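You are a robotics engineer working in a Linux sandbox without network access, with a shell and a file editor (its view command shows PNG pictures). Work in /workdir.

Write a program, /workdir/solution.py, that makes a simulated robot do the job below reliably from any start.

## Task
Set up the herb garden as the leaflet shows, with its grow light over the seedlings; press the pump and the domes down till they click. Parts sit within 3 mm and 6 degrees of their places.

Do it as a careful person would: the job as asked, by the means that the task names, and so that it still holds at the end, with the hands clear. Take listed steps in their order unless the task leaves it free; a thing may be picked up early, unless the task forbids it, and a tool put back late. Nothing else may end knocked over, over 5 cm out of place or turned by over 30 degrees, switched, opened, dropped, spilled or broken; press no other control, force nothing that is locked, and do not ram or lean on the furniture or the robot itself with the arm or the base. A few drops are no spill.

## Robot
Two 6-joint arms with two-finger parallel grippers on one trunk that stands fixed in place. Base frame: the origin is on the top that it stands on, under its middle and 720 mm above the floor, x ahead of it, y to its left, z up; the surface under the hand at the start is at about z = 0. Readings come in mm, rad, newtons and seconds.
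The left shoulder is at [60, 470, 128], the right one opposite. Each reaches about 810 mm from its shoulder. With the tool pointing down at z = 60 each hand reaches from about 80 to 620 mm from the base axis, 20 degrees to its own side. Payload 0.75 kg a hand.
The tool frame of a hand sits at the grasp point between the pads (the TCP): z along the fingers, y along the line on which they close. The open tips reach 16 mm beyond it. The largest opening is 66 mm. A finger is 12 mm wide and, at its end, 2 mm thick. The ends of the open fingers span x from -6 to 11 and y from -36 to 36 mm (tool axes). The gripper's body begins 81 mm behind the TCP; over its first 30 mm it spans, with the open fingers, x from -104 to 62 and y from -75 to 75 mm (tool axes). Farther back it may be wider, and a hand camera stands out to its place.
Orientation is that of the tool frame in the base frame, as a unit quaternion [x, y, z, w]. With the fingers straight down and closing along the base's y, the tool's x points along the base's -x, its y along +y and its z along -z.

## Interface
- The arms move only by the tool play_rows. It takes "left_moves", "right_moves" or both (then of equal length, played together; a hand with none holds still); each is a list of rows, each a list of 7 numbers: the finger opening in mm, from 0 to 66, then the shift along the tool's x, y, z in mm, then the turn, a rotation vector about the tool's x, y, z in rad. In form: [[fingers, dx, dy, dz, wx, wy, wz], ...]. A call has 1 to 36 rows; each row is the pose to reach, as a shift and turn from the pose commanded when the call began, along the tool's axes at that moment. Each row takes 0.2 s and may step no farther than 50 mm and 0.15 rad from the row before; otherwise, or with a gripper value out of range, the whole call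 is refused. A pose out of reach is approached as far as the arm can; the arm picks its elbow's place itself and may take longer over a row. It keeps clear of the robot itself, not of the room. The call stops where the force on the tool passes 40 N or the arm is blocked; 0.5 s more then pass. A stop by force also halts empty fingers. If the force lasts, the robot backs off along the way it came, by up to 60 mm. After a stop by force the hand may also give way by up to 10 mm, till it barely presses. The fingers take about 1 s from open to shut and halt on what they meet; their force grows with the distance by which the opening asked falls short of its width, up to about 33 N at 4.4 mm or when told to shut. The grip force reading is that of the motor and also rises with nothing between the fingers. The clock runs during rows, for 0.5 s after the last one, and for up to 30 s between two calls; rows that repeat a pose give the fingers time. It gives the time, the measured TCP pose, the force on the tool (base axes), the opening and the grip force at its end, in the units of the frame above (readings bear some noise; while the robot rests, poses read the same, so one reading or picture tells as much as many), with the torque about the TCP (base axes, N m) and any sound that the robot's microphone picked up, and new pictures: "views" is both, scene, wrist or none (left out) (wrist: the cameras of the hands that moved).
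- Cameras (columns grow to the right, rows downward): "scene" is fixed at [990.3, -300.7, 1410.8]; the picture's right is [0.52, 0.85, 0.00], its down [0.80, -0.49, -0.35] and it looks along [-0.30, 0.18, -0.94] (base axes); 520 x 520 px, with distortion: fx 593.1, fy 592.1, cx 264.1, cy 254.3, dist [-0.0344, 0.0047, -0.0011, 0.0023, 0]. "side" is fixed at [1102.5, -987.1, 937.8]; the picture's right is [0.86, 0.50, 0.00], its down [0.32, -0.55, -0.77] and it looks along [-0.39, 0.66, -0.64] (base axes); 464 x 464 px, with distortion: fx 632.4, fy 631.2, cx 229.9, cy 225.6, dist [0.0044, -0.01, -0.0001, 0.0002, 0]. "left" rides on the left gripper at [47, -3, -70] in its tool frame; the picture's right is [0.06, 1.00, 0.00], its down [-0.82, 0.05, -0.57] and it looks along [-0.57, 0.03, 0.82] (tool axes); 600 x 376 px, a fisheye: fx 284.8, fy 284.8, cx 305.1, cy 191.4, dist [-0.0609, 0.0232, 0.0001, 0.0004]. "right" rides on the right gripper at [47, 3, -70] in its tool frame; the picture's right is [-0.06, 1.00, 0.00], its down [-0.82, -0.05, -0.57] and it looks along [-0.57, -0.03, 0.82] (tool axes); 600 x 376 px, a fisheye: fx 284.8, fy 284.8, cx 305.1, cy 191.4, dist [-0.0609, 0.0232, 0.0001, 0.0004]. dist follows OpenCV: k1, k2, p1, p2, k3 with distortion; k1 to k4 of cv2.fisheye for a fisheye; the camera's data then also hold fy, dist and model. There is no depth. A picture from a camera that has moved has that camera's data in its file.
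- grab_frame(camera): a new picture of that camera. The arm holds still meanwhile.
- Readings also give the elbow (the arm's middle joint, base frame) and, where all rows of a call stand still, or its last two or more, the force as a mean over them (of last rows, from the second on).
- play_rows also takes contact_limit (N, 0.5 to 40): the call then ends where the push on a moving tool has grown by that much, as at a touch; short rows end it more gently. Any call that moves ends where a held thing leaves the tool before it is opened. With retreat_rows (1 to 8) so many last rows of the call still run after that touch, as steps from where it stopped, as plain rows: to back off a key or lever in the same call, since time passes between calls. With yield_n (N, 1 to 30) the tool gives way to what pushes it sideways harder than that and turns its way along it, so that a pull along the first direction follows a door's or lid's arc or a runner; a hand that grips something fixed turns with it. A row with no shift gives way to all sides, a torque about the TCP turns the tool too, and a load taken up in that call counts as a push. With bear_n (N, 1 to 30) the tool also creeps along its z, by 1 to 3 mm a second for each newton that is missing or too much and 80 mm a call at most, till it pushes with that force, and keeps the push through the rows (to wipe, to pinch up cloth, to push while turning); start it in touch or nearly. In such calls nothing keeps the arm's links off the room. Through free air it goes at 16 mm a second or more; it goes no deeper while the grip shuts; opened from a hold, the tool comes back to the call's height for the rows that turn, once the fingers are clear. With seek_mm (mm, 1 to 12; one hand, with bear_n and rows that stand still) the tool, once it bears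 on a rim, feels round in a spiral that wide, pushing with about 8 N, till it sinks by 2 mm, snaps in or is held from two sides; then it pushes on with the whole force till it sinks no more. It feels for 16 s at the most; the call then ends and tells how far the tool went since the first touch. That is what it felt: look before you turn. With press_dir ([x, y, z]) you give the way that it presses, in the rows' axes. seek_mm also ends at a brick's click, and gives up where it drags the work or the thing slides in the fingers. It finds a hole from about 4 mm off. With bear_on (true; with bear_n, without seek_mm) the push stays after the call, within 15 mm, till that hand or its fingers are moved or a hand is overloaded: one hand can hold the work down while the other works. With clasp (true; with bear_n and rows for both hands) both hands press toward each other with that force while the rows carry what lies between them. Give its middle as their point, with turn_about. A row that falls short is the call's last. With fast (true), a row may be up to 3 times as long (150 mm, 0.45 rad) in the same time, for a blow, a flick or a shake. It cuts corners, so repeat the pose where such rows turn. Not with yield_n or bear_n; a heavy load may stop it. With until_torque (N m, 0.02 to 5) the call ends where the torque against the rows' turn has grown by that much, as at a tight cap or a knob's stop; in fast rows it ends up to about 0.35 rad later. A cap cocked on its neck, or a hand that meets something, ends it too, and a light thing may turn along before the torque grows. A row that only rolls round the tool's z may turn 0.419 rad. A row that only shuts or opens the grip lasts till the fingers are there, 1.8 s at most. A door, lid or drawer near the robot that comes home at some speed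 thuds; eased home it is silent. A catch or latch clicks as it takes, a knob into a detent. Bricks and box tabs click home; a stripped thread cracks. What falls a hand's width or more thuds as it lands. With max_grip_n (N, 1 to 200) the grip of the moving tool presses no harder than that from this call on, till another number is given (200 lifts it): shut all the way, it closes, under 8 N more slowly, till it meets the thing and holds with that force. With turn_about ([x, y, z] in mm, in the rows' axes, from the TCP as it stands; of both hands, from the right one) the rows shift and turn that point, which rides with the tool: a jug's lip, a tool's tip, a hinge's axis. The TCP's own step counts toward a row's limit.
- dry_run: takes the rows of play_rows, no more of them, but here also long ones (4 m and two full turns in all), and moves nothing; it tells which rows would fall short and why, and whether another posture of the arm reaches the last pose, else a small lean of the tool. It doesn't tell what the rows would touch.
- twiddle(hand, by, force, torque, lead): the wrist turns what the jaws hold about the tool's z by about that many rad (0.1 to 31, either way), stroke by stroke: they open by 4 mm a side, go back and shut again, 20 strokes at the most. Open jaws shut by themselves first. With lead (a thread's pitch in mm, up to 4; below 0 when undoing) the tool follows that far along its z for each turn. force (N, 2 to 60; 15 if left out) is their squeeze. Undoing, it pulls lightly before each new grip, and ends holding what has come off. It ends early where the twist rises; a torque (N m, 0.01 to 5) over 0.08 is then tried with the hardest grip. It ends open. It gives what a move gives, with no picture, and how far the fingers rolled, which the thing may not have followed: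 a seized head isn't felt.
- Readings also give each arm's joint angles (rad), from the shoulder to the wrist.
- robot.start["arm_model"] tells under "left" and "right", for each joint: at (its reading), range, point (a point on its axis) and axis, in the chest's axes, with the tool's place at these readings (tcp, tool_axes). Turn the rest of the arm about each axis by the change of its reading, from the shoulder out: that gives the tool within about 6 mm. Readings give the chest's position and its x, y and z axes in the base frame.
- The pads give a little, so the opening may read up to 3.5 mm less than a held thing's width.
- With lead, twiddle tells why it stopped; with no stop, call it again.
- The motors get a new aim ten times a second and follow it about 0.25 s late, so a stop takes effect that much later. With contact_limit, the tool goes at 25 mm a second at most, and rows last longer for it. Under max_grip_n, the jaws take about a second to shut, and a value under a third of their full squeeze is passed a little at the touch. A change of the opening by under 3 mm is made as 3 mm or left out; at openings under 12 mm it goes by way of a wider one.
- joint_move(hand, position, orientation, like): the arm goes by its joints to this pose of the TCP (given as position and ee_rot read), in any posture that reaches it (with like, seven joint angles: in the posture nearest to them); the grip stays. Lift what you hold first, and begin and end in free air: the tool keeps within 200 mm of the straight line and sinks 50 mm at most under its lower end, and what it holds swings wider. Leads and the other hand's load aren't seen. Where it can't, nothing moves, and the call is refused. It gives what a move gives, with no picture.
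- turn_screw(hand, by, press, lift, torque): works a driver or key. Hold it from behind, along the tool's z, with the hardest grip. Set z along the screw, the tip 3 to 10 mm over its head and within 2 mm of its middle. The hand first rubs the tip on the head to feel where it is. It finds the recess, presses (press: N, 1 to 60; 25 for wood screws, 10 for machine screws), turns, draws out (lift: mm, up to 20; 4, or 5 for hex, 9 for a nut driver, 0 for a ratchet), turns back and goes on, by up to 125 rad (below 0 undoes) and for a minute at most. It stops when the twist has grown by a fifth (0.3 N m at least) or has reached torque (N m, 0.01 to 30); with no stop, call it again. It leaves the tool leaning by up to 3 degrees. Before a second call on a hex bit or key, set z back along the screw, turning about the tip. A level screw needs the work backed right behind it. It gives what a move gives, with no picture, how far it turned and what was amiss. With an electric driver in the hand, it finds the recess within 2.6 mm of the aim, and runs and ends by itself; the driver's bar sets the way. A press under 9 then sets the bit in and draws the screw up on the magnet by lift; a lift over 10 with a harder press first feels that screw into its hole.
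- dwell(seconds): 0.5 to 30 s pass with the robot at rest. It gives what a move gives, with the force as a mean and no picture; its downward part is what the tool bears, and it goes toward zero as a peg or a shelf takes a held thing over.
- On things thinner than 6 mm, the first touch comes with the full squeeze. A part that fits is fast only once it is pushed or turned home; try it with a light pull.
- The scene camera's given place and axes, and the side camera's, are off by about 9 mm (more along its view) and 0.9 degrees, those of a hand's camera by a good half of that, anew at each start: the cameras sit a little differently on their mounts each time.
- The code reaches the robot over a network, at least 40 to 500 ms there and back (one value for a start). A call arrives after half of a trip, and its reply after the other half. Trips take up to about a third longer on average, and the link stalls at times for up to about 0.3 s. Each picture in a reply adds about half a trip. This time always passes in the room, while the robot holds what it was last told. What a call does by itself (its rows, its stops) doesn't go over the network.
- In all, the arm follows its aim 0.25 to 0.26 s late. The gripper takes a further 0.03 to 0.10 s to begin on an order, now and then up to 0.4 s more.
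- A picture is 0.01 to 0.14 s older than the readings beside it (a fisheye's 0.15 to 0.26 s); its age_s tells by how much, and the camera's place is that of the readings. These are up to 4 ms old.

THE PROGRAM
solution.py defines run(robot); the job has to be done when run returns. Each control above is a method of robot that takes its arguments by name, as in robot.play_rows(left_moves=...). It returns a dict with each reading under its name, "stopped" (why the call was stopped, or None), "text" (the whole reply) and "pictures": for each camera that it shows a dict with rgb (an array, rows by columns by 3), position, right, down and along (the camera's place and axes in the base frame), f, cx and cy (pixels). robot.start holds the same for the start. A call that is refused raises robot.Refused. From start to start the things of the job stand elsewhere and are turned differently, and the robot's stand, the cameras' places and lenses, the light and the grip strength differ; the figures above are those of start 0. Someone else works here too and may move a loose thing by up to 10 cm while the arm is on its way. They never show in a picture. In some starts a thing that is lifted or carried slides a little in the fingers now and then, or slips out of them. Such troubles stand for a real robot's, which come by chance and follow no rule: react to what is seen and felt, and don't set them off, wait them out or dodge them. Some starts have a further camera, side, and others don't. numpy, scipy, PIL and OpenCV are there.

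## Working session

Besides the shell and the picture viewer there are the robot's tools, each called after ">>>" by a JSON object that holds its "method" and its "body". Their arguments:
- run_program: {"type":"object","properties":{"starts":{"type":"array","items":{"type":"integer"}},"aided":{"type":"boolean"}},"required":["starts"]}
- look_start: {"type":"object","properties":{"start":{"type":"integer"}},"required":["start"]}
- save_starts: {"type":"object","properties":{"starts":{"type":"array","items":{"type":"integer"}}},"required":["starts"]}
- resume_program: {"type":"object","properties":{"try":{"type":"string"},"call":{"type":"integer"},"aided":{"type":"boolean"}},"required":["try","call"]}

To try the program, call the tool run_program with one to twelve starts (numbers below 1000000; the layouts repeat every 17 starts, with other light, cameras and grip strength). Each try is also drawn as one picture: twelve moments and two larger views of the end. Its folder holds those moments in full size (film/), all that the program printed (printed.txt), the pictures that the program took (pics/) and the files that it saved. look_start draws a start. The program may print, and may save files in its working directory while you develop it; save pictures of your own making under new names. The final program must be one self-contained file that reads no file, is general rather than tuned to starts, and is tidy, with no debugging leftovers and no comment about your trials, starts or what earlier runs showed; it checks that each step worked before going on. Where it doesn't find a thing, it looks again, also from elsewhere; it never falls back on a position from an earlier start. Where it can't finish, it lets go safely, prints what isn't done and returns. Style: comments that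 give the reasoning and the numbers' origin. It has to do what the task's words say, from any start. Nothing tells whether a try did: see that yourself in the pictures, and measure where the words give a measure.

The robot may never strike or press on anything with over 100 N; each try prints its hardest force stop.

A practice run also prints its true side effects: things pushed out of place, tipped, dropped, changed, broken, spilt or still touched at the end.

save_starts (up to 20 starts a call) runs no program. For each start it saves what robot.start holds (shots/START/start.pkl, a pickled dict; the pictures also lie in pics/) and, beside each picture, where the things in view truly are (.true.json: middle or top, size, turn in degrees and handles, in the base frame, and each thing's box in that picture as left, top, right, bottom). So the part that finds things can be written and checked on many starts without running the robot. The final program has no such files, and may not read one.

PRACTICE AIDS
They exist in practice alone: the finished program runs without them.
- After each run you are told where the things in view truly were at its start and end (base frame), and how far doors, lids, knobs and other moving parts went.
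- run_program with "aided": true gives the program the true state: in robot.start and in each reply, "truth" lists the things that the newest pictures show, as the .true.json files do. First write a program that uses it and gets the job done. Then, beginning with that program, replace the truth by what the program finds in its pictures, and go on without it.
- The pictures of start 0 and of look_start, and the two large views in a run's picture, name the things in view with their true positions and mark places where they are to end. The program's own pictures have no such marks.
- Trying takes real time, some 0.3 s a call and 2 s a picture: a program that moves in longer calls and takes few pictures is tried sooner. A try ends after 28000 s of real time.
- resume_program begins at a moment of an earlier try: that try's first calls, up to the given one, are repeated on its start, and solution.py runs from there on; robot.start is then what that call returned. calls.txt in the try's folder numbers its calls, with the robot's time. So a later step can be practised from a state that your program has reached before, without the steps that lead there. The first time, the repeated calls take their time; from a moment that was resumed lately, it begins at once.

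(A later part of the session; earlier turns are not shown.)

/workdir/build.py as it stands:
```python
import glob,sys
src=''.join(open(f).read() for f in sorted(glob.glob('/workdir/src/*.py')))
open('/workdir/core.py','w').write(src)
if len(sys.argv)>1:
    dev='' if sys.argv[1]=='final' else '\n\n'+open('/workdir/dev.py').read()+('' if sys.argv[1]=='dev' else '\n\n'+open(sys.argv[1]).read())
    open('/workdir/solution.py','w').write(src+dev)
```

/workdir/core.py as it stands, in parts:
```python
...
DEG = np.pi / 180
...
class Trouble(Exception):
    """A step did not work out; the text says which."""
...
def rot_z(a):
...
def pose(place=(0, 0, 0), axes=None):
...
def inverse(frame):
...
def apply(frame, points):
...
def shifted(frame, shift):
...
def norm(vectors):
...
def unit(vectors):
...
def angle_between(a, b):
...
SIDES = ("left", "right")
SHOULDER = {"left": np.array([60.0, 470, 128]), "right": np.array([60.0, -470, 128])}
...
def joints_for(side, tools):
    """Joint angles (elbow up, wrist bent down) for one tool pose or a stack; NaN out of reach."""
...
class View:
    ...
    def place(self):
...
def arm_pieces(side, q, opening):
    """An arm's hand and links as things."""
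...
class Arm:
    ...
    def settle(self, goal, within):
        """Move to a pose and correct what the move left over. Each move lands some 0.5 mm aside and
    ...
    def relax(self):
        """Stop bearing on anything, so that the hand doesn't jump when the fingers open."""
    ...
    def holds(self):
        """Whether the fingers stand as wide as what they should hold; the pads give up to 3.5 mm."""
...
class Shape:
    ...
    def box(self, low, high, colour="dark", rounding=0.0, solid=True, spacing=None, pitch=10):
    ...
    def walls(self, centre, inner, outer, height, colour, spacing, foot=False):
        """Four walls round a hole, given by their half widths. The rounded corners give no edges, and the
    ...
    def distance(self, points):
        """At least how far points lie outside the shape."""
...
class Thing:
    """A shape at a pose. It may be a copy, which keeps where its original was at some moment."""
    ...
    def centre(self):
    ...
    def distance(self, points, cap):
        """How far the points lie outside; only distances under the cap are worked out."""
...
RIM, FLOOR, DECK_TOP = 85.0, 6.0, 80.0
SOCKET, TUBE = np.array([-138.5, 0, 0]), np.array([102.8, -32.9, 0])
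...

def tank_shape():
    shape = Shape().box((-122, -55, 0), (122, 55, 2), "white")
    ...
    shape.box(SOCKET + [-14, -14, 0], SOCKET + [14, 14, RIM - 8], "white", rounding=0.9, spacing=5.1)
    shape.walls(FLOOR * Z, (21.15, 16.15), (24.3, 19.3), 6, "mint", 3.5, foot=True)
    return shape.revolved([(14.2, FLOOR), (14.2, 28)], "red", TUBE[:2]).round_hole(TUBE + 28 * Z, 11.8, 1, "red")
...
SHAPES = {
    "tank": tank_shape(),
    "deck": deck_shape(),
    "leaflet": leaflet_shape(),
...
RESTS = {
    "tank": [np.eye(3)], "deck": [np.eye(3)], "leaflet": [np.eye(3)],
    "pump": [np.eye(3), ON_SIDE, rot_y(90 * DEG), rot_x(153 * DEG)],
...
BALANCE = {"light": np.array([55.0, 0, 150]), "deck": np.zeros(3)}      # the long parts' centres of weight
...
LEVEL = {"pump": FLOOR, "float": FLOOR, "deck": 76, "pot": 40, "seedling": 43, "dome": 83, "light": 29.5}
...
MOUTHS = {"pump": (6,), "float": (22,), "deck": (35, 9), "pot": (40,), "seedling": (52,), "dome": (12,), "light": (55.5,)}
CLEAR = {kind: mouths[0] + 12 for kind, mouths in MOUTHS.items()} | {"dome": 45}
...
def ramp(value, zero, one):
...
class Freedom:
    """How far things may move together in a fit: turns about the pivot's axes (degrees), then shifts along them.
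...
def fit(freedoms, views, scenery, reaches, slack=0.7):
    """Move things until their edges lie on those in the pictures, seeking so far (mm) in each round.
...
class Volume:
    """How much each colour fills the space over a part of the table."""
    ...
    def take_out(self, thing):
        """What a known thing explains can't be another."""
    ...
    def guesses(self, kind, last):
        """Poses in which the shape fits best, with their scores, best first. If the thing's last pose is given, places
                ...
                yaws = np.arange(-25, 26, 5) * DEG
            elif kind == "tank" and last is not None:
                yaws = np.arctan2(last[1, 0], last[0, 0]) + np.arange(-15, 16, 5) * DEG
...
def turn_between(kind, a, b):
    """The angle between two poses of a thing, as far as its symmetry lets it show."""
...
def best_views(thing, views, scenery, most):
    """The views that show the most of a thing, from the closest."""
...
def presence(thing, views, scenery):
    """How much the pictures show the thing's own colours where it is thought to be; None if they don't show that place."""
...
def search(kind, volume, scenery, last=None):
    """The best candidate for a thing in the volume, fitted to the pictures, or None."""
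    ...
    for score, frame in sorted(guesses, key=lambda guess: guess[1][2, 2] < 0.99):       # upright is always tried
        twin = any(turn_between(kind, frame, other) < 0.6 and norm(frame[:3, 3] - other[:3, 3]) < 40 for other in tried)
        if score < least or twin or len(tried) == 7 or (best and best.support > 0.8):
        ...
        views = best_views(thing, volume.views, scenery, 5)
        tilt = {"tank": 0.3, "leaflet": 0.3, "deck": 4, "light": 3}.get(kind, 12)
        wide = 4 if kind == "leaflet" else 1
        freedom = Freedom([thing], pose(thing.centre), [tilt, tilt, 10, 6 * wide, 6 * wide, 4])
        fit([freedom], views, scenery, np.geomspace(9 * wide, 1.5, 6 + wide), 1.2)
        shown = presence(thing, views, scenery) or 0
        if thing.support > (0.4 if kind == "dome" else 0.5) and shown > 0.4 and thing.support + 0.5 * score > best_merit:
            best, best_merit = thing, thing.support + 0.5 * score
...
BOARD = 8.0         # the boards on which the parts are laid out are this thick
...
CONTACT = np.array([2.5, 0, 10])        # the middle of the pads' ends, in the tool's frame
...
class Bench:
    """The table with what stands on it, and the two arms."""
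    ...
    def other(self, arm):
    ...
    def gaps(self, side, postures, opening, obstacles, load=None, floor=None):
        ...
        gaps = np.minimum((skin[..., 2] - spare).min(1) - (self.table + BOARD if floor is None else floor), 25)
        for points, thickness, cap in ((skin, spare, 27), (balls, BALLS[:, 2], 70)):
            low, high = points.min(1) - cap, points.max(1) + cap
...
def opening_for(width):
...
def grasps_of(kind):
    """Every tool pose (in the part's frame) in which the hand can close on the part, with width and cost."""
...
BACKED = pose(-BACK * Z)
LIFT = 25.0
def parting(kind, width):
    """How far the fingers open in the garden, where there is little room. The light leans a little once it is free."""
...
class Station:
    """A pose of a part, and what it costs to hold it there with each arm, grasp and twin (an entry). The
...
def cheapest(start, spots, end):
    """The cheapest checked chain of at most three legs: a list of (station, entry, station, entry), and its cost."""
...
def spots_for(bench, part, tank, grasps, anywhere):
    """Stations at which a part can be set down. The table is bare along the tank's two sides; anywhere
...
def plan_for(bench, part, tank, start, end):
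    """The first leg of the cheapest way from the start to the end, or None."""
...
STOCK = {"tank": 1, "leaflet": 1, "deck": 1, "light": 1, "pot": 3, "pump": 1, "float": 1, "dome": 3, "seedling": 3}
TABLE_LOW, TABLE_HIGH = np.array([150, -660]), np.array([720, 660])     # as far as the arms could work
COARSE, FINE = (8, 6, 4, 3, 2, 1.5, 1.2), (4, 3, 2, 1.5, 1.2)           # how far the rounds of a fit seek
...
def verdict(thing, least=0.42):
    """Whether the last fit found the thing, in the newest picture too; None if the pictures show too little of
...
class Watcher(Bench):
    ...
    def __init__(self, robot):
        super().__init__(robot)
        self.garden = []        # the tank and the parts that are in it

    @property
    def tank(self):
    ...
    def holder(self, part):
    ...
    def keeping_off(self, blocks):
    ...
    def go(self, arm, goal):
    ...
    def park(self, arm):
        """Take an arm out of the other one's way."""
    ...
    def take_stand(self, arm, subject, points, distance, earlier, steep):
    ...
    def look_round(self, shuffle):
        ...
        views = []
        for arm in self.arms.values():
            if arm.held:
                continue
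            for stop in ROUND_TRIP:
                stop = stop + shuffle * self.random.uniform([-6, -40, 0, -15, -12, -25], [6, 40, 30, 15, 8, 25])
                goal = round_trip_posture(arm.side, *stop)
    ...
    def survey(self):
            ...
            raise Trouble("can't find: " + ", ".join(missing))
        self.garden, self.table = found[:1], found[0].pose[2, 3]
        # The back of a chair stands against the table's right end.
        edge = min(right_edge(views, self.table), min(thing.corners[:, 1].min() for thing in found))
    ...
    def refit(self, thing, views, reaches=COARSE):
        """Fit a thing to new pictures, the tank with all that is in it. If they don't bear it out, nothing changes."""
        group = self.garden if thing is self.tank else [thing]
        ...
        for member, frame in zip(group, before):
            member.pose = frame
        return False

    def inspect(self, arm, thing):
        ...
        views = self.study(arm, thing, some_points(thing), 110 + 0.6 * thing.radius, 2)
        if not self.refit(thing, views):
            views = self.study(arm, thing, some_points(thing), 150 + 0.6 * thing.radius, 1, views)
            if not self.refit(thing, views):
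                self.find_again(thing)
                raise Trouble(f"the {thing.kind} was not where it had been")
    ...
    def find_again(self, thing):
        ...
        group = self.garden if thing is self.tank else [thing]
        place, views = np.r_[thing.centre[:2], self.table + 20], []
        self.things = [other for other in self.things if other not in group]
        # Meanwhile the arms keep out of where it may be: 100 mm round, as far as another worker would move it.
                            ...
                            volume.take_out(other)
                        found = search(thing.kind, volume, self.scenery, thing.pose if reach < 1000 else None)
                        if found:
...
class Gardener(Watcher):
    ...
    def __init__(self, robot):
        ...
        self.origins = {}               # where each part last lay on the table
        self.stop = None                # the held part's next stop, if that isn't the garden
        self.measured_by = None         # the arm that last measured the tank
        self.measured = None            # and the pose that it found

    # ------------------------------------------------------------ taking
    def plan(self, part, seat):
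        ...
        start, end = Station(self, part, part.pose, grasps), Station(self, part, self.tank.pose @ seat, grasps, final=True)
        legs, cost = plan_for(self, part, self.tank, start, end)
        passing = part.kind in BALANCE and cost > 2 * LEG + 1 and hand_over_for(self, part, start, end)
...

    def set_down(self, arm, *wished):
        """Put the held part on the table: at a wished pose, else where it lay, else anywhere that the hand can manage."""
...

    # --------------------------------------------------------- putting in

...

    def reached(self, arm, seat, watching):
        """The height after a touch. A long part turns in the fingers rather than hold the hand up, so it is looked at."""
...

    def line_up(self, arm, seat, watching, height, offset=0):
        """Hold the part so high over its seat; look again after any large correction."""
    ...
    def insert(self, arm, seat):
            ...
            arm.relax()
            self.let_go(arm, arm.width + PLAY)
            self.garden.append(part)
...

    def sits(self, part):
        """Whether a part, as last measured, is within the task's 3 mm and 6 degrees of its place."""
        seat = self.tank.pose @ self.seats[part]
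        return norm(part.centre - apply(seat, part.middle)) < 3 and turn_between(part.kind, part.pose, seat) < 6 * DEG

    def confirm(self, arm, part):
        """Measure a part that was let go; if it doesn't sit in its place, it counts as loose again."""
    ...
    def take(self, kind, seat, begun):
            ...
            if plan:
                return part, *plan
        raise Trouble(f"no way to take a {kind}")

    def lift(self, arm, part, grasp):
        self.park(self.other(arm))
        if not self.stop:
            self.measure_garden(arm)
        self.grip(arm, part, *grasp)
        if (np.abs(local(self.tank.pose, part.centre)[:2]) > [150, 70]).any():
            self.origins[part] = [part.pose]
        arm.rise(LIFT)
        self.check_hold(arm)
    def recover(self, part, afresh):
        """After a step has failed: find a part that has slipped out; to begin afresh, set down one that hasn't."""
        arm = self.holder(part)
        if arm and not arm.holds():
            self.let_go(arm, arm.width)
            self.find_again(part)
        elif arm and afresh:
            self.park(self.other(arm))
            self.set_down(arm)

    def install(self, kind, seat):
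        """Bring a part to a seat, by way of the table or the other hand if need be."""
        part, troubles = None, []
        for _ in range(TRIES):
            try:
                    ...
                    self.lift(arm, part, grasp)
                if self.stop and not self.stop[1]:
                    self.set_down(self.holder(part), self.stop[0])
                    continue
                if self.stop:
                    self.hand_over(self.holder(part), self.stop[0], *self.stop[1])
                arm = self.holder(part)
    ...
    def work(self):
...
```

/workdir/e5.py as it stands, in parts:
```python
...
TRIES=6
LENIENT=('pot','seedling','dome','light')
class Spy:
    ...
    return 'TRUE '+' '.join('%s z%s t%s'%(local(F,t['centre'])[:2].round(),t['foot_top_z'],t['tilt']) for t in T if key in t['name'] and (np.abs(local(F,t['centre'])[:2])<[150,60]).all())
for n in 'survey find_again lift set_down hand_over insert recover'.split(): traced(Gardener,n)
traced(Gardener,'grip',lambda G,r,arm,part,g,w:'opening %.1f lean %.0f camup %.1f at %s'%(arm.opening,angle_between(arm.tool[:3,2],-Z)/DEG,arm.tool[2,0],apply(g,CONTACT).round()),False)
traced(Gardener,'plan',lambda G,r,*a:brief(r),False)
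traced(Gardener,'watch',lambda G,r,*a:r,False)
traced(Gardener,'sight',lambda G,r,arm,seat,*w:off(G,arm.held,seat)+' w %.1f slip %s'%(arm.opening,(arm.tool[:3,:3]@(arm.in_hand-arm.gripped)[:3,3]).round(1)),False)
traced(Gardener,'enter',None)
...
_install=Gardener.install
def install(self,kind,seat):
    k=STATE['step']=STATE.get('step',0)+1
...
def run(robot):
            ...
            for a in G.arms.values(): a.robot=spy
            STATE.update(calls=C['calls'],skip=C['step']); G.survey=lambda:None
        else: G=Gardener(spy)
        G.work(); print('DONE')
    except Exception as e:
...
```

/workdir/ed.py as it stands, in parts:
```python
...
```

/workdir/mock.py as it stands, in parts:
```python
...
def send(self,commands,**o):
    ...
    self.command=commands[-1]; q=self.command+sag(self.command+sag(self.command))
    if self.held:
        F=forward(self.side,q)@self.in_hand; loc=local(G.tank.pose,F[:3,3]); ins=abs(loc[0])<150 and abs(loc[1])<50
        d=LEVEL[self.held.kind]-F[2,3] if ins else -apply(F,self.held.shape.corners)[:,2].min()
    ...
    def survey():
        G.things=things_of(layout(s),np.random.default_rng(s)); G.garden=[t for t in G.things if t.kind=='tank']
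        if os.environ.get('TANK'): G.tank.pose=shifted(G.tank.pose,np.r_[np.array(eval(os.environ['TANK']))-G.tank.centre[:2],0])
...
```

```bash
cd /workdir && cat > /tmp/a.py <<'E'
from rp import *
import builtins,core
for n in ('Thing','Shape','Arm','View'): setattr(builtins,n,globals()[n])
def test(run,k,spans):
  G=checkpoint(run,k); tank=G.tank; S=[t for t in G.scenery if t not in G.garden and t.kind!='light']
  for lo,hi,reach,shift in spans:
    V=recorded(run,G,lo,hi); last=shifted(tank.pose,shift); place=apply(last,tank.middle)
    vol=Volume(V,np.maximum(place[:2]-reach,TABLE_LOW),np.minimum(place[:2]+reach,TABLE_HIGH),G.table+4)
    for o in S: vol.take_out(o)
    g=vol.guesses('tank',last); print([v.name[0]+str(v.n) for v in V][:9],'true',tank.centre.round(),np.arctan2(tank.pose[1,0],tank.pose[0,0])/DEG)
    for sc,F in g[:4]:
        t=Thing('tank',F); c0=t.centre; views=best_views(t,V,S,5)
        fit([Freedom([t],pose(t.centre),[.3,.3,10,6,6,4])],views,S,np.geomspace(9,1.5,7),1.2)
        print(' %.2f'%sc,c0.round(),round(np.arctan2(F[1,0],F[0,0])/DEG),'->',t.centre.round(),'%.2f'%t.support,presence(t,views,S))
    t=Thing('tank',tank.pose); views=best_views(t,V,S,5); fit([Freedom([t],pose(t.centre),[.3,.3,10,6,6,4])],views,S,np.geomspace(9,1.5,7),1.2); print(' at truth',t.centre.round(),t.support,presence(t,views,S))
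test('012_start5',13,((741,748,269,80*X),(741,756,439,80*Y),(757,783,439,80*Y)))
E
./py /tmp/a.py
```

```text
['l742', 'l744', 'l746', 'l748'] true [485.  83.  44.] 79.06026359142474
 0.14 [480. 144.  50.] 64 -> [483. 146.  53.] 0.14 0.35798031307744005
 0.13 [477. 148.  50.] 74 -> [477. 148.  55.] 0.11 0.33537378174229904
 0.13 [481. 151.  50.] 69 -> [483. 149.  53.] 0.15 0.34994223640942124
 0.11 [511. 178.  50.] 89 -> [511. 184.  52.] 0.14 0.331961669602214
 at truth [485.  82.  45.] 0.3043697237995291 0.36937329988971324
['l742', 'l744', 'l746', 'l748', 'l750', 'l752', 'l754', 'l756'] true [485.  83.  44.] 79.06026359142474
 0.08 [474. 139.  50.] 64 -> [477. 137.  49.] 0.13 0.3031232186591469
 0.08 [471. 153.  50.] 74 -> [469. 155.  52.] 0.12 0.3408565671913893
 0.08 [475. 151.  50.] 69 -> [474. 151.  50.] 0.12 0.35205417553073887
 0.07 [477.  80.  50.] 79 -> [484.  82.  46.] 0.33 0.39558171944761755
 at truth [485.  82.  45.] 0.32719223391305785 0.39317673949598797
['l758', 'l760', 'l762', 'l764', 'l766', 'l768', 'l770', 'l772', 'l774'] true [485.  83.  44.] 79.06026359142474
 0.18 [469.  94.  50.] 64 -> [468.  93.  52.] 0.18 0.31175811919550467
 0.18 [465.  81.  50.] 69 -> [466.  87.  48.] 0.17 0.3113859235448941
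 0.16 [466.  88.  50.] 74 -> [473.  86.  49.] 0.19 0.3630634490399545
 0.14 [462.  85.  50.] 79 -> [461.  87.  46.] 0.18 0.27992549801465416
 at truth [485.  82.  45.] 0.47332805232030345 0.3619932870234182
```

```bash
cd /workdir && python3 - <<'E'
from ed import *
sub('55','def tank_shape():','def tank_shape(closed):')
sub('55','''    shape.walls(FLOOR * Z, (21.15''','''    if closed:
        return shape.box((-120, -53, DECK_TOP - 4), (120, 53, DECK_TOP), "mint")
    shape.walls(FLOOR * Z, (21.15''')
sub('55','''    "tank": tank_shape(),
''','''    "tank": tank_shape(False),
    "closed tank": tank_shape(True),
''')
sub('55','''"tank": [np.eye(3)], "deck"''','''"tank": [np.eye(3)], "closed tank": [np.eye(3)], "deck"''')
sub('65','''elif kind == "tank" and last is not None:''','''elif "tank" in kind and last is not None:''')
sub('65','''tilt = {"tank": 0.3, "leaflet": 0.3,''','''tilt = {"tank": 0.3, "closed tank": 0.3, "leaflet": 0.3,''')
E
python3 build.py; sed -i "s/'tank'/'closed tank'/g" /tmp/a.py; ./py /tmp/a.py;  awk '/step 13/{f=1} f' runs/012_start5/log.txt | cut -c1-150 | grep -v fit | head -8
```

```text
['l742', 'l744', 'l746', 'l748'] true [485.  83.  44.] 79.06026359142474
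 0.20 [465. 109.  50.] 64 -> [462. 101.  48.] 0.18 0.3869467844924879
 0.19 [472.  88.  50.] 74 -> [484.  83.  46.] 0.63 0.46503573829684125
 0.18 [481. 151.  50.] 69 -> [484. 150.  53.] 0.15 0.38330858710843746
 0.17 [478.  95.  50.] 79 -> [484.  83.  46.] 0.63 0.46453340085157235
 at truth [485.  83.  45.] 0.6310418118061425 0.45973324466646526
['l742', 'l744', 'l746', 'l748', 'l750', 'l752', 'l754', 'l756'] true [485.  83.  44.] 79.06026359142474
 0.18 [477.  80.  50.] 79 -> [484.  82.  46.] 0.65 0.488017695782001
 0.17 [466.  78.  50.] 74 -> [478.  81.  49.] 0.27 0.4685712181896592
 0.17 [465.  76.  50.] 69 -> [473.  81.  48.] 0.20 0.4644376412250188
 0.17 [459.  99.  50.] 64 -> [460.  96.  50.] 0.19 0.360630096756286
 at truth [485.  82.  45.] 0.6660929374339295 0.4785036778288465
['l758', 'l760', 'l762', 'l764', 'l766', 'l768', 'l770', 'l772', 'l774'] true [485.  83.  44.] 79.06026359142474
 0.28 [465.  81.  50.] 69 -> [466.  87.  48.] 0.21 0.4282560942686227
 0.25 [466.  83.  50.] 74 -> [477.  85.  48.] 0.29 0.5011250626291212
 0.25 [477.  80.  50.] 79 -> [484.  83.  46.] 0.83 0.5387019486186726
 0.24 [470.  88.  50.] 89 -> [472.  86.  50.] 0.29 0.4346948082324575
 at truth [485.  82.  45.] 0.8377904644760551 0.5403327623031696
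 702 1416 ######## step 13 light cpu 85
 702 1416 =plan [L [[  0.  -11.5 147.5] ?] [[440.6 -35.4 478.4] [[ 56.1   0.  210.2] ?]]]
 702 1416 lift L light[460.8 415.5  18.3] [[  0.  -11.5 147.5] ?]
 712 1440  =grip opening 17.2 lean 0 camup -0.0 at [  0.  -2. 145.]
 714 1442 hand_over L [440.6 -35.4 478.4] [ 56.1   0.  210.2] ?
 730 1484  =grip opening 17.2 lean 59 camup 0.7 at [ 63.   0. 203.]
 734 1492 insert R [-138.5    0.     6. ]
 740 1508  find_again tank[484.8  82.8  43.6]
```

```bash
cd /workdir && python3 - <<'E'
from ed import *
sub('65','''        twin = any(turn_between''','''        twin = len(guesses) > 7 and any(turn_between''')
sub('65','''wide = 4 if kind == "leaflet" else 1''','''wide = 4 if kind == "leaflet" else 2 if "tank" in kind else 1''')
sub('65','''        shown = presence(thing, views, scenery) or 0
        if thing.support > (0.4 if kind == "dome" else 0.5) and shown > 0.4 and thing.support + 0.5 * score > best_merit:''',
'''        shown = (presence(thing, views, scenery) or 0) > (0.25 if "tank" in kind else 0.4)      # shade greys the tank's white
        if thing.support > (0.4 if kind == "dome" else 0.5) and shown and thing.support + 0.5 * score > best_merit:''')
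sub('80','''        place, views = np.r_[thing.centre[:2], self.table + 20], []
''','''        kind = "closed tank" if any(member.kind == "deck" for member in group[1:]) else thing.kind
        place, views = np.r_[thing.centre[:2], self.table + 20], []
''')
sub('80','found = search(thing.kind, volume','found = search(kind, volume')
E
python3 build.py; cat >> /tmp/a.py <<'E'
def test2(run,k,spans,kind):
  G=checkpoint(run,k); tank=G.tank; S=[t for t in G.scenery if t not in G.garden and t.kind!='light']
  for lo,hi,reach,shift in spans:
    V=recorded(run,G,lo,hi); last=shifted(tank.pose,shift); place=apply(last,tank.middle)
    vol=Volume(V,np.maximum(place[:2]-reach,TABLE_LOW),np.minimum(place[:2]+reach,TABLE_HIGH),G.table+4)
    for o in S: vol.take_out(o)
    t=search(kind,vol,S,last); print('=>',t and (t.centre.round(),t.support))
test2('012_start5',13,((741,748,269,80*X),(741,756,439,80*Y),(757,783,439,80*Y)),'closed tank')
test2('012_start16',1,((76,83,269,0),(76,94,439,0),(69,83,269,0)),'tank')
E
sed -i "s/^test('012/#test('012/" /tmp/a.py; ./py /tmp/a.py
```

```text
=> (array([484.,  83.,  46.]), np.float64(0.6248889387970898))
=> (array([484.,  82.,  46.]), np.float64(0.6511957607356098))
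=> (array([484.,  83.,  46.]), np.float64(0.8296972684782518))
=> (array([585.,   3.,  43.]), np.float64(0.8644551420589475))
=> (array([585.,   4.,  43.]), np.float64(0.8284286500062218))
=> (array([585.,   3.,  43.]), np.float64(0.7771919542680485))
```

```bash
cd /workdir && python3 - <<'E'
from ed import *
sub('70','''        for points, thickness, cap in ((skin''','''        # The robot won't bring a hand up to the box on which its arm stands.
        gaps = np.minimum(gaps, np.maximum(np.abs(skin - SHOULDER[side])[..., :2].max(-1) - 108, skin[..., 2] - 135).min(1))
        for points, thickness, cap in ((skin''')
# ---- survey
sub('80','''        """Fit a thing to new pictures, the tank with all that is in it. If they don't bear it out, nothing changes."""''',
'''        """Fit a thing to new pictures, the tank with all that is in it, and give the verdict. If they don't bear it out,
        nothing changes."""''')
sub('80','''            member.pose = frame
        return False
''','''            member.pose = frame
        return verdict(thing)
''')
sub('80','''            if not self.refit(thing, views):
                self.find_again(thing)
                raise Trouble(f"the {thing.kind} was not where it had been")
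''','''            found = self.refit(thing, views)
            if found is None or (self.holder(thing) and not found):
                raise Trouble(f"the {thing.kind} can't be seen well")
            if not found:
                self.find_again(thing)
                raise Trouble(f"the {thing.kind} was not where it had been")
''')
sub('80','''        self.garden, self.table = found[:1], found[0].pose[2, 3]
''','''        self.garden, self.table, self.first_place = found[:1], found[0].pose[2, 3], found[0].centre
''')
sub('80','''        self.garden = []        # the tank and the parts that are in it
''','''        self.garden = []            # the tank and the parts that are in it
        self.first_place = None     # where the tank stood when it was first seen
''')
# ---- job
sub('90','''        self.stop = None                # the held''','''        self.tried = []                 # each arm and tool pose with which a part was gone for
        self.stop = None                # the held''')
sub('90','''        legs, cost = plan_for(''','''        for side, tool in self.tried:       # the part still lies there, so a grip like that one came to nothing
            unlike = (start.tools - tool) * [1, 1, 1, 0.02]
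            start.costs[SIDES.index(side)] += ramp(np.sqrt(np.square(unlike).sum((-2, -1))), 0.8, 0.3)
        legs, cost = plan_for(''')
between('90','''    def set_down(self''','''    # --------------------------------------------------------- putting in''','''    def places_for(self, arm, wished):
        """Poses on the table for the held part: the wished ones, where it lay, then any."""
        yield from [*wished, *self.origins.get(arm.held, ())]
        for anywhere in (False, True):
            yield from (spot.pose for spot in spots_for(self, arm.held, self.tank, only(inverse(arm.in_hand), arm.width), anywhere))

    def set_down(self, arm, *wished, gaps=(0, 12)):
        """Put the held part on the table; with a gap under it if the fingers would be in the way. Tells whether there was a place."""
        for gap, frame in ((gap, frame) for gap in gaps for frame in self.places_for(arm, wished)):
            twin = self.twin_for(arm, shifted(frame, gap * Z))
            if twin is not None:
                break
        else:
            return False
        frame = shifted(frame, gap * Z) @ twin
        self.go(arm, joints_for(arm.side, shifted(frame, LIFT * Z) @ inverse(arm.in_hand)))
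        self.check_hold(arm)
        goal = frame @ inverse(arm.in_hand)
        arm.settle(shifted(goal, (BOARD + 4) * Z), 2)
        arm.lower(shifted(goal, -14 * Z), 4)
        arm.relax()
        self.let_go(arm, opening_for(arm.width))
        arm.straight(arm.tool @ BACKED)
        return True

    def draw_tank(self):
        """Drag the open tank by a wall toward the arms, back the way that it was moved; by less than the 5 cm
        that would put it out of place."""
        tank, grasps = self.tank, grasps_of("tank")
        back = (self.first_place - tank.centre) * [1, 1, 0]
        goal = shifted(tank.pose, 44 * (unit(back) if back[0] < -20 else -X))
        legs, _ = cheapest(Station(self, tank, tank.pose, grasps), [], Station(self, tank, goal, grasps))
        skin = apply(goal, tank.shape.skin)
        if not legs or any(thing.distance(skin, 10).min() < 3 for thing in self.things if thing not in self.garden):
            raise Trouble("no way to draw the tank within reach")
        side, grasp, _ = legs[0][1]
        arm, self.measured_by = self.arms[SIDES[side]], None
        self.park(self.other(arm))
        self.grip(arm, tank, grasps[0][grasp], grasps[1][grasp])
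        try:
            arm.straight(shifted(arm.tool, (goal - tank.pose)[:3, 3] * [1, 1, 0]), step=4, free=False)
            arm.relax()
        finally:
            self.let_go(arm, opening_for(arm.width))
            for part in self.garden[1:]:
                part.pose = tank.pose @ self.seats[part]
        arm.straight(arm.tool @ BACKED)
        self.measure_garden(arm)

''')
sub('90','''            self.measured_by = None
            self.inspect(arm, self.tank)''','''            self.measured_by = None
            self.park(self.other(arm))
            self.inspect(arm, self.tank)''')
between('90','''    def reached(self''','''    def line_up(self''','''    def reached(self, arm, seat, stands):
        """The height after a touch. A long part turns in the fingers rather than hold the hand up, so it is looked at."""
        if arm.held.kind in BALANCE:
            self.sight(arm, seat, stands, COARSE[1:])
        return self.height(arm, seat)

    def sight(self, arm, seat, stands, reaches=FINE, least=0.2):
        """Measure the held part and the garden in the same pictures. The hand's own camera can't tell
        distances along its view, so the other hand's camera looks from the side, at each of its stands."""
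        part, host, watcher = arm.held, self.host(arm.held.kind, seat), self.other(arm)

        def adjust_to(views):
            freedoms = [Freedom(self.garden, pose(apply(self.tank.pose, RIM * Z)), [0.2, 0.2, 0.5, 1.5, 1.5, 0.8], self.measured),
                        self.in_hand_freedom(arm)]
            if host:
                freedoms.append(Freedom([host], host.pose @ pose(45 * Z), [0.5, 0.5, 0.01, 0.7, 0.7, 0.5], self.tank.pose @ self.seats[host]))
            fit(freedoms, views, self.scenery, reaches, [0.01] + [1.5] * (len(views) - 1))
            arm.in_hand = inverse(arm.tool) @ part.pose

        views = [self.look(arm)]
        adjust_to(views)
        verdicts = [verdict(self.tank, least)]
        for stand in sorted(stands, key=lambda q: np.abs(q - watcher.q).max()):
            if np.abs(stand - watcher.q).max() > 0.05:
                self.go(watcher, stand)
            # The two arms disagree by some millimetres, so first the other camera is put where its picture says.
            side = self.look(watcher)
            side.pose, = fit([Freedom(self.garden + [part], part.pose, [0.01] * 6)], [side], self.scenery, COARSE[:5], 4)
            verdicts.append(verdict(self.tank, least))
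            if verdicts[-1] is not False:
                views.append(side)
        if False in verdicts and True not in verdicts:
            self.measured_by = None
            raise Trouble("the tank has moved")
        if len(views) > 1:
            adjust_to(views)

    def watch(self, arm, seat):
        """Postures from which the other hand's camera sees the held part meet its place. A long part gets two,
        since its own hand's camera sees little of that."""
        part, watcher, mouth = arm.held, self.other(arm), MOUTHS[arm.held.kind][-1]
        tools = [self.tool_at(arm, seat, share * CLEAR[part.kind]) for share in (0, 0.5, 1)]
        ghosts = [Thing("unknown", tool @ arm.in_hand, part.shape) for tool in tools]
        ghosts += [Thing("unknown", piece.pose, piece.shape) for tool in (tools[0], tools[0] @ BACKED, tools[2])
                   for piece in arm_pieces(arm.side, joints_for(arm.side, tool), parting(part.kind, arm.width)) if not np.isnan(piece.pose).any()]
        points = apply(shifted(self.target(part.kind, seat), (mouth + 3) * Z), part.foot)
        steep = 0.5 if points[:, 2].max() < self.table + RIM else 0.8 if part.kind == "light" else 1.0
        stands, earlier = [], [types.SimpleNamespace(place=(tools[0] @ arm.camera)[:3, 3])]
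        with self.keeping_off(ghosts):
            for _ in range(2 if part.kind in BALANCE else 1):
                if self.take_stand(watcher, part, points, 150 + 60 * (part.kind == "deck"), earlier, steep):
                    stands.append(watcher.q)
                    earlier.append(types.SimpleNamespace(place=(watcher.tool @ watcher.camera)[:3, 3]))
        return stands

''')
sub('90','watching','stands',0)
sub('90','self.let_go(arm, arm.width + PLAY)','self.let_go(arm, parting(kind, arm.width))')
between('90','''    def sits(self''','''    def confirm(self''','''    def offset(self, part):
        """How far a part, as last measured, lies off its seat. The light leans in its socket, so its foot counts."""
        point = part.middle * (part.kind != "light")
        return apply(part.pose, point) - apply(self.tank.pose @ self.seats[part], point)

    def sits(self, part):
        """Whether a part is down on its seat within the task's 3 mm and 6 degrees. Sideways a seat leaves under 2 mm
        of play, less than a faint outline can be measured to; so there only a plain miss counts."""
        offset = self.offset(part)
        return norm(offset[:2]) < 6 and -5 < offset[2] < 3 and turn_between(part.kind, part.pose, self.tank.pose @ self.seats[part]) < 6 * DEG

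''')
sub('90','''                seat = self.tank.pose @ self.seats[part]
                part.pose = shifted(seat, np.clip(part.centre - apply(seat, part.middle), -1.2, 1.2) * [1, 1, 0])
''','''                part.pose = shifted(self.tank.pose @ self.seats[part], np.clip(self.offset(part), -1.2, 1.2) * [1, 1, 0])
''')
sub('90','''                return part, *plan
''','''                return part, *plan
        if len(self.garden) < 4 and self.tank.centre[0] > 500:      # further off, a hand can't reach the tank's floor
            self.draw_tank()
''')
between('90','''    def lift(self''','''        if (np.abs(local''','''    def lift(self, arm, part, grasp):
        # The hand that is to put the part in measures the garden while it is still empty.
        if not self.stop or self.stop[1]:
            self.measure_garden(self.other(arm) if self.stop else arm)
        self.park(self.other(arm))
        self.tried.append((arm.side, part.pose @ grasp[0]))
        self.grip(arm, part, *grasp)
''')
between('90','''        arm = self.holder(part)
        if arm and not arm.holds():''','''    def install(self''','''        arm = self.holder(part)
        if arm is None:
            return
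        arm.relax()
        if not arm.holds():
            self.let_go(arm, arm.width)
            self.find_again(part)
        elif afresh:
            self.park(self.other(arm))
            self.set_down(arm)

''')
sub('90','''                if self.stop and not self.stop[1]:
                    self.set_down(self.holder(part), self.stop[0])
                    continue
''','''                if self.stop and not self.stop[1]:
                    if not self.set_down(self.holder(part), self.stop[0]):
                        raise Trouble(f"no place to set the {kind} down")
                    continue
''')
between('90','''        for arm in self.arms.values():
            self.park(arm)


def run''',None,'''
    def withdraw(self):
        """Set down whatever is still held, and take the hands clear."""
        for arm in self.arms.values():
            with contextlib.suppress(Trouble):
                if arm.held and arm.holds():
                    self.set_down(arm, gaps=(0, 12, 40, 80))
        for arm in self.arms.values():
            with contextlib.suppress(Trouble):
                self.park(arm)

    def undone(self):
        """The parts that are not in the garden."""
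        counts = {kind: STOCK[kind] - sum(part.kind == kind for part in self.garden) for kind in LEVEL}
        return [f"{count} x {kind}" for kind, count in counts.items() if count]


def run(robot):
    gardener = Gardener(robot)
    try:
        gardener.work()
    except Trouble as trouble:
        print("Stopped:", trouble)
    gardener.withdraw()
    print("Not put in: " + ", ".join(gardener.undone()) if gardener.undone() else "The herb garden is set up.")
''')
sub('/workdir/e5.py',"LENIENT=('pot','seedling','dome','light')","LENIENT=()")
sub('/workdir/e5.py',"lambda G,r,*a:r,False)\ntraced(Gardener,'sight'","lambda G,r,*a:len(r),False)\ntraced(Gardener,'sight'")
sub('/workdir/e5.py',"'survey find_again lift set_down hand_over insert recover'","'survey find_again lift set_down hand_over insert recover draw_tank'")
sub('/workdir/e5.py',"G.work(); print('DONE')","G.work(); G.withdraw(); print('DONE',G.undone())")
sub('/workdir/e5.py',"            STATE.update(calls=C['calls']","            G.__dict__.setdefault('tried',[]); G.__dict__.setdefault('first_place',G.tank.centre)\n            STATE.update(calls=C['calls']")
sub('/workdir/mock.py',"G.garden=[t for t in G.things if t.kind=='tank']","G.garden=[t for t in G.things if t.kind=='tank']; G.first_place=G.tank.centre")
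sub('/workdir/mock.py',"    if self.held:\n        F=","    if self.held and self.held.kind!='tank':\n        F=")
E
grep -n PLAY src/*; python3 build.py && (python3 mock.py 0 2 5 7 9 > /tmp/m1.txt 2>&1 & TANK="(588,4)" python3 mock.py 16 0; python3 mock.py 6 14; wait; cat /tmp/m1.txt); for s in 0 2 5 6 7 9 14 16; do grep -E "TROUBLE|draw_tank" /tmp/mock$s.txt | head -5;  awk '/######## light/{f=1} f' /tmp/mock$s.txt | grep -E "=plan|=grip|=watch" | cut -c1-150; done
```

```text
no way to take a pump; trying again
no way to take a pump; trying again
16 done in 14 calls 588 pics 189 t 946 cpu 26
no way to draw the tank within reach; trying again
no way to draw the tank within reach; trying again
no way to draw the tank within reach; trying again
no way to draw the tank within reach; trying again
no way to draw the tank within reach; trying again
no way to draw the tank within reach; trying again
0 Trouble('the pump could not be put in') in 2 calls 70 pics 19 t 123 cpu 9
6 done in 14 calls 658 pics 206 t 1067 cpu 34
14 done in 14 calls 622 pics 200 t 958 cpu 32
0 done in 14 calls 529 pics 179 t 827 cpu 25
2 done in 14 calls 607 pics 191 t 1012 cpu 27
5 done in 14 calls 629 pics 201 t 978 cpu 29
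7 done in 14 calls 660 pics 206 t 1049 cpu 34
9 done in 14 calls 594 pics 193 t 938 cpu 26
  70  123 draw_tank
  70  123  !! draw_tank Trouble('no way to draw the tank within reach')
  70  123 draw_tank
  70  123  !! draw_tank Trouble('no way to draw the tank within reach')
  70  123 draw_tank
 525  859 =plan [L [[ 57.5 -11.5 205. ] ?] [[ 514.8 -111.3  292.9] [[  0.    6.4 145.8] ?]]]
 544  906  =grip opening 16.0 lean 1 camup 0.0 at [ 60.  -2. 205.]
 559  928  =grip opening 16.0 lean 69 camup 0.8 at [  0.  -3. 143.]
 568  957  =watch 2
 549  849 =plan [L [[ 57.5 -11.5 205. ] ?] [[543.   26.9 448.3] [[ -6.4   0.  145.8] ?]]]
 567  883  =grip opening 16.0 lean 1 camup 0.0 at [ 60.  -2. 205.]
 582  906  =grip opening 16.0 lean 64 camup -0.6 at [  3.   0. 143.]
 589  926  =watch 2
 577  929 =plan [L [[ 57.5 -11.5 205. ] ?] [[558.4   2.  419.5] [[  0.    6.4 145.8] ?]]]
 596  971  =grip opening 16.0 lean 0 camup 0.0 at [ 60.  -2. 205.]
 611  995  =grip opening 16.0 lean 93 camup 0.5 at [  0.  -3. 143.]
 619 1018  =watch 2
 578  922 =plan [L [[ 57.5 -11.5 205. ] ?] [[533.  -28.7 491.1] [[  0.    6.4 144.1] ?]]]
 597  964  =grip opening 16.0 lean 1 camup 0.0 at [ 60.  -2. 205.]
 613  991  =grip opening 16.0 lean 116 camup -0.1 at [  0.  -4. 144.]
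 621 1014  =watch 2
 507  773 =plan [L [[ 57.5 -11.5 205. ] ?] [[484.8 -17.2 207.5] [[  0.    6.4 145.8] ?]]]
 526  814  =grip opening 16.0 lean 0 camup 0.0 at [ 60.  -2. 205.]
 541  836  =grip opening 16.0 lean 58 camup 0.7 at [  0.  -3. 143.]
 550  868  =watch 2
 540  831 =plan [L [[ 57.5 -11.5 205. ] ?] [[493.8  99.9 380.5] [[  0.    6.4 145.8] ?]]]
 559  873  =grip opening 16.0 lean 1 camup 0.0 at [ 60.  -2. 205.]
 574  895  =grip opening 16.0 lean 93 camup 0.5 at [  0.  -3. 143.]
 583  921  =watch 2
  41   68 draw_tank
  62  102 draw_tank
 530  866 =plan [L [[  0.  -11.8 145.6] ?] None]
 541  883  =grip opening 16.0 lean 15 camup -0.3 at [  0.  -1. 145.]
 548  904  =watch 2
```

```bash
cd /workdir && cat > /tmp/a.py <<'E'
from dv import *
from truth import *
class R0:
    class Refused(Exception): pass
rob=R0(); rob.start=pickle.load(open('shots/0/start.pkl','rb'))
g=grasps_of('tank'); print(len(g[0]))
for yaw in (90,-98,80,100):
  for y in (-60,0,60):
    row=[]
    for x in (530,560,590,610):
        B=Bench(rob); tank=Thing('tank',pose(np.array([x,y,0])+rot_z(yaw*DEG)@[13.8,0,0],rot_z(yaw*DEG))); B.things=[tank,Thing('float',tank.pose@pose(TUBE+6*Z))]
        legs,c=cheapest(Station(B,tank,tank.pose,g),[],Station(B,tank,shifted(tank.pose,-44*X),g))
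        row.append('%d:%.1f'%(x,c)+(' %s lean %.0f at %s'%(SIDES[legs[0][1][0]][0],angle_between(g[0][legs[0][1][1]][:3,2],-Z)/DEG,apply(g[0][legs[0][1][1]],CONTACT).round()) if legs else ''))
    print(yaw,y,' '.join(row),flush=True)
print([(t.kind,t.centre.round()) for t in things_of(layout(0),np.random.default_rng(0))])
E
time ./py /tmp/a.py
```

```text
149
90 -60 530:2.6 r lean 15 at [-10.  56.  79.] 560:2.9 r lean 23 at [-10.  56.  79.] 590:3.2 r lean 38 at [-10.  56.  79.] 610:3.5 r lean 38 at [-10.  56.  79.]
90 0 530:3.0 r lean 30 at [-10.  56.  79.] 560:3.2 l lean 38 at [-10.  56.  79.] 590:3.7 l lean 45 at [-10.  56.  79.] 610:4.4 l lean 45 at [-10.  56.  79.]
90 60 530:2.7 l lean 15 at [-10.  56.  79.] 560:2.8 l lean 23 at [-10.  56.  79.] 590:3.1 l lean 30 at [-10.  56.  79.] 610:3.4 l lean 38 at [-10.  56.  79.]
-98 -60 530:2.6 r lean 15 at [-10. -56.  79.] 560:2.8 r lean 23 at [-10. -56.  79.] 590:3.0 r lean 30 at [-10. -56.  79.] 610:3.5 r lean 38 at [-10. -56.  79.]
-98 0 530:3.0 r lean 30 at [-10. -56.  79.] 560:3.4 r lean 30 at [-10. -56.  79.] 590:4.0 r lean 30 at [ 20. -56.  79.] 610:4.2 r lean 38 at [ 20. -56.  79.]
-98 60 530:2.7 l lean 15 at [-10. -56.  79.] 560:3.0 l lean 23 at [-10. -56.  79.] 590:3.4 l lean 38 at [-10. -56.  79.] 610:3.9 l lean 53 at [-10. -56.  79.]
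80 -60 530:2.7 r lean 15 at [-10.  56.  79.] 560:2.8 r lean 23 at [-10.  56.  79.] 590:3.1 r lean 30 at [-10.  56.  79.] 610:3.2 r lean 38 at [-10.  56.  79.]
80 0 530:3.0 r lean 30 at [-10.  56.  79.] 560:3.2 r lean 38 at [-10.  56.  79.] 590:3.6 r lean 45 at [-10.  56.  79.] 610:4.0 r lean 45 at [-10.  56.  79.]
80 60 530:2.7 l lean 15 at [-10.  56.  79.] 560:2.9 l lean 23 at [-10.  56.  79.] 590:3.4 l lean 38 at [-10.  56.  79.] 610:4.0 l lean 45 at [-10.  56.  79.]
100 -60 530:2.7 r lean 15 at [-10.  56.  79.] 560:3.0 r lean 30 at [-10.  56.  79.] 590:3.5 r lean 38 at [-10.  56.  79.] 610:4.1 r lean 45 at [-10.  56.  79.]
100 0 530:3.0 l lean 30 at [-10.  56.  79.] 560:3.2 l lean 38 at [-10.  56.  79.] 590:3.5 l lean 45 at [-10.  56.  79.] 610:3.8 l lean 45 at [-10.  56.  79.]
100 60 530:2.6 l lean 15 at [-10.  56.  79.] 560:2.8 l lean 23 at [-10.  56.  79.] 590:3.0 l lean 30 at [-10.  56.  79.] 610:3.2 l lean 38 at [-10.  56.  79.]
[('tank', array([465., -40.,  43.])), ('float', array([ 570., -290.,   61.])), ('deck', array([ 387., -341.,   26.])), ('pot', array([ 498., -330.,   36.])), ('seedling', array([647., 292.,  19.])), ('pot', array([ 633., -505.,   23.])), ('seedling', array([543., 308.,  46.])), ('pot', array([ 495., -522.,   23.])), ('seedling', array([626., 424.,  38.])), ('light', array([456., 287.,  17.])), ('pump', array([ 576., -405.,   24.])), ('dome', array([461., 240.,  39.])), ('dome', array([612., 142.,  35.])), ('dome', array([465., 388.,  39.])), ('leaflet', array([181., -96., 132.]))]
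real	0m1.969s
user	0m2.016s
sys	0m0.051s
```

```bash
cd /workdir && free -m; nproc; df -h /workdir | tail -1; python3 build.py e5.py
```

```text
               total        used        free      shared  buff/cache   available
Mem:            3984         362        3521          13         339        3622
Swap:              0           0           0
2
/dev/vda        252G  4.4G   77G   6% /
```

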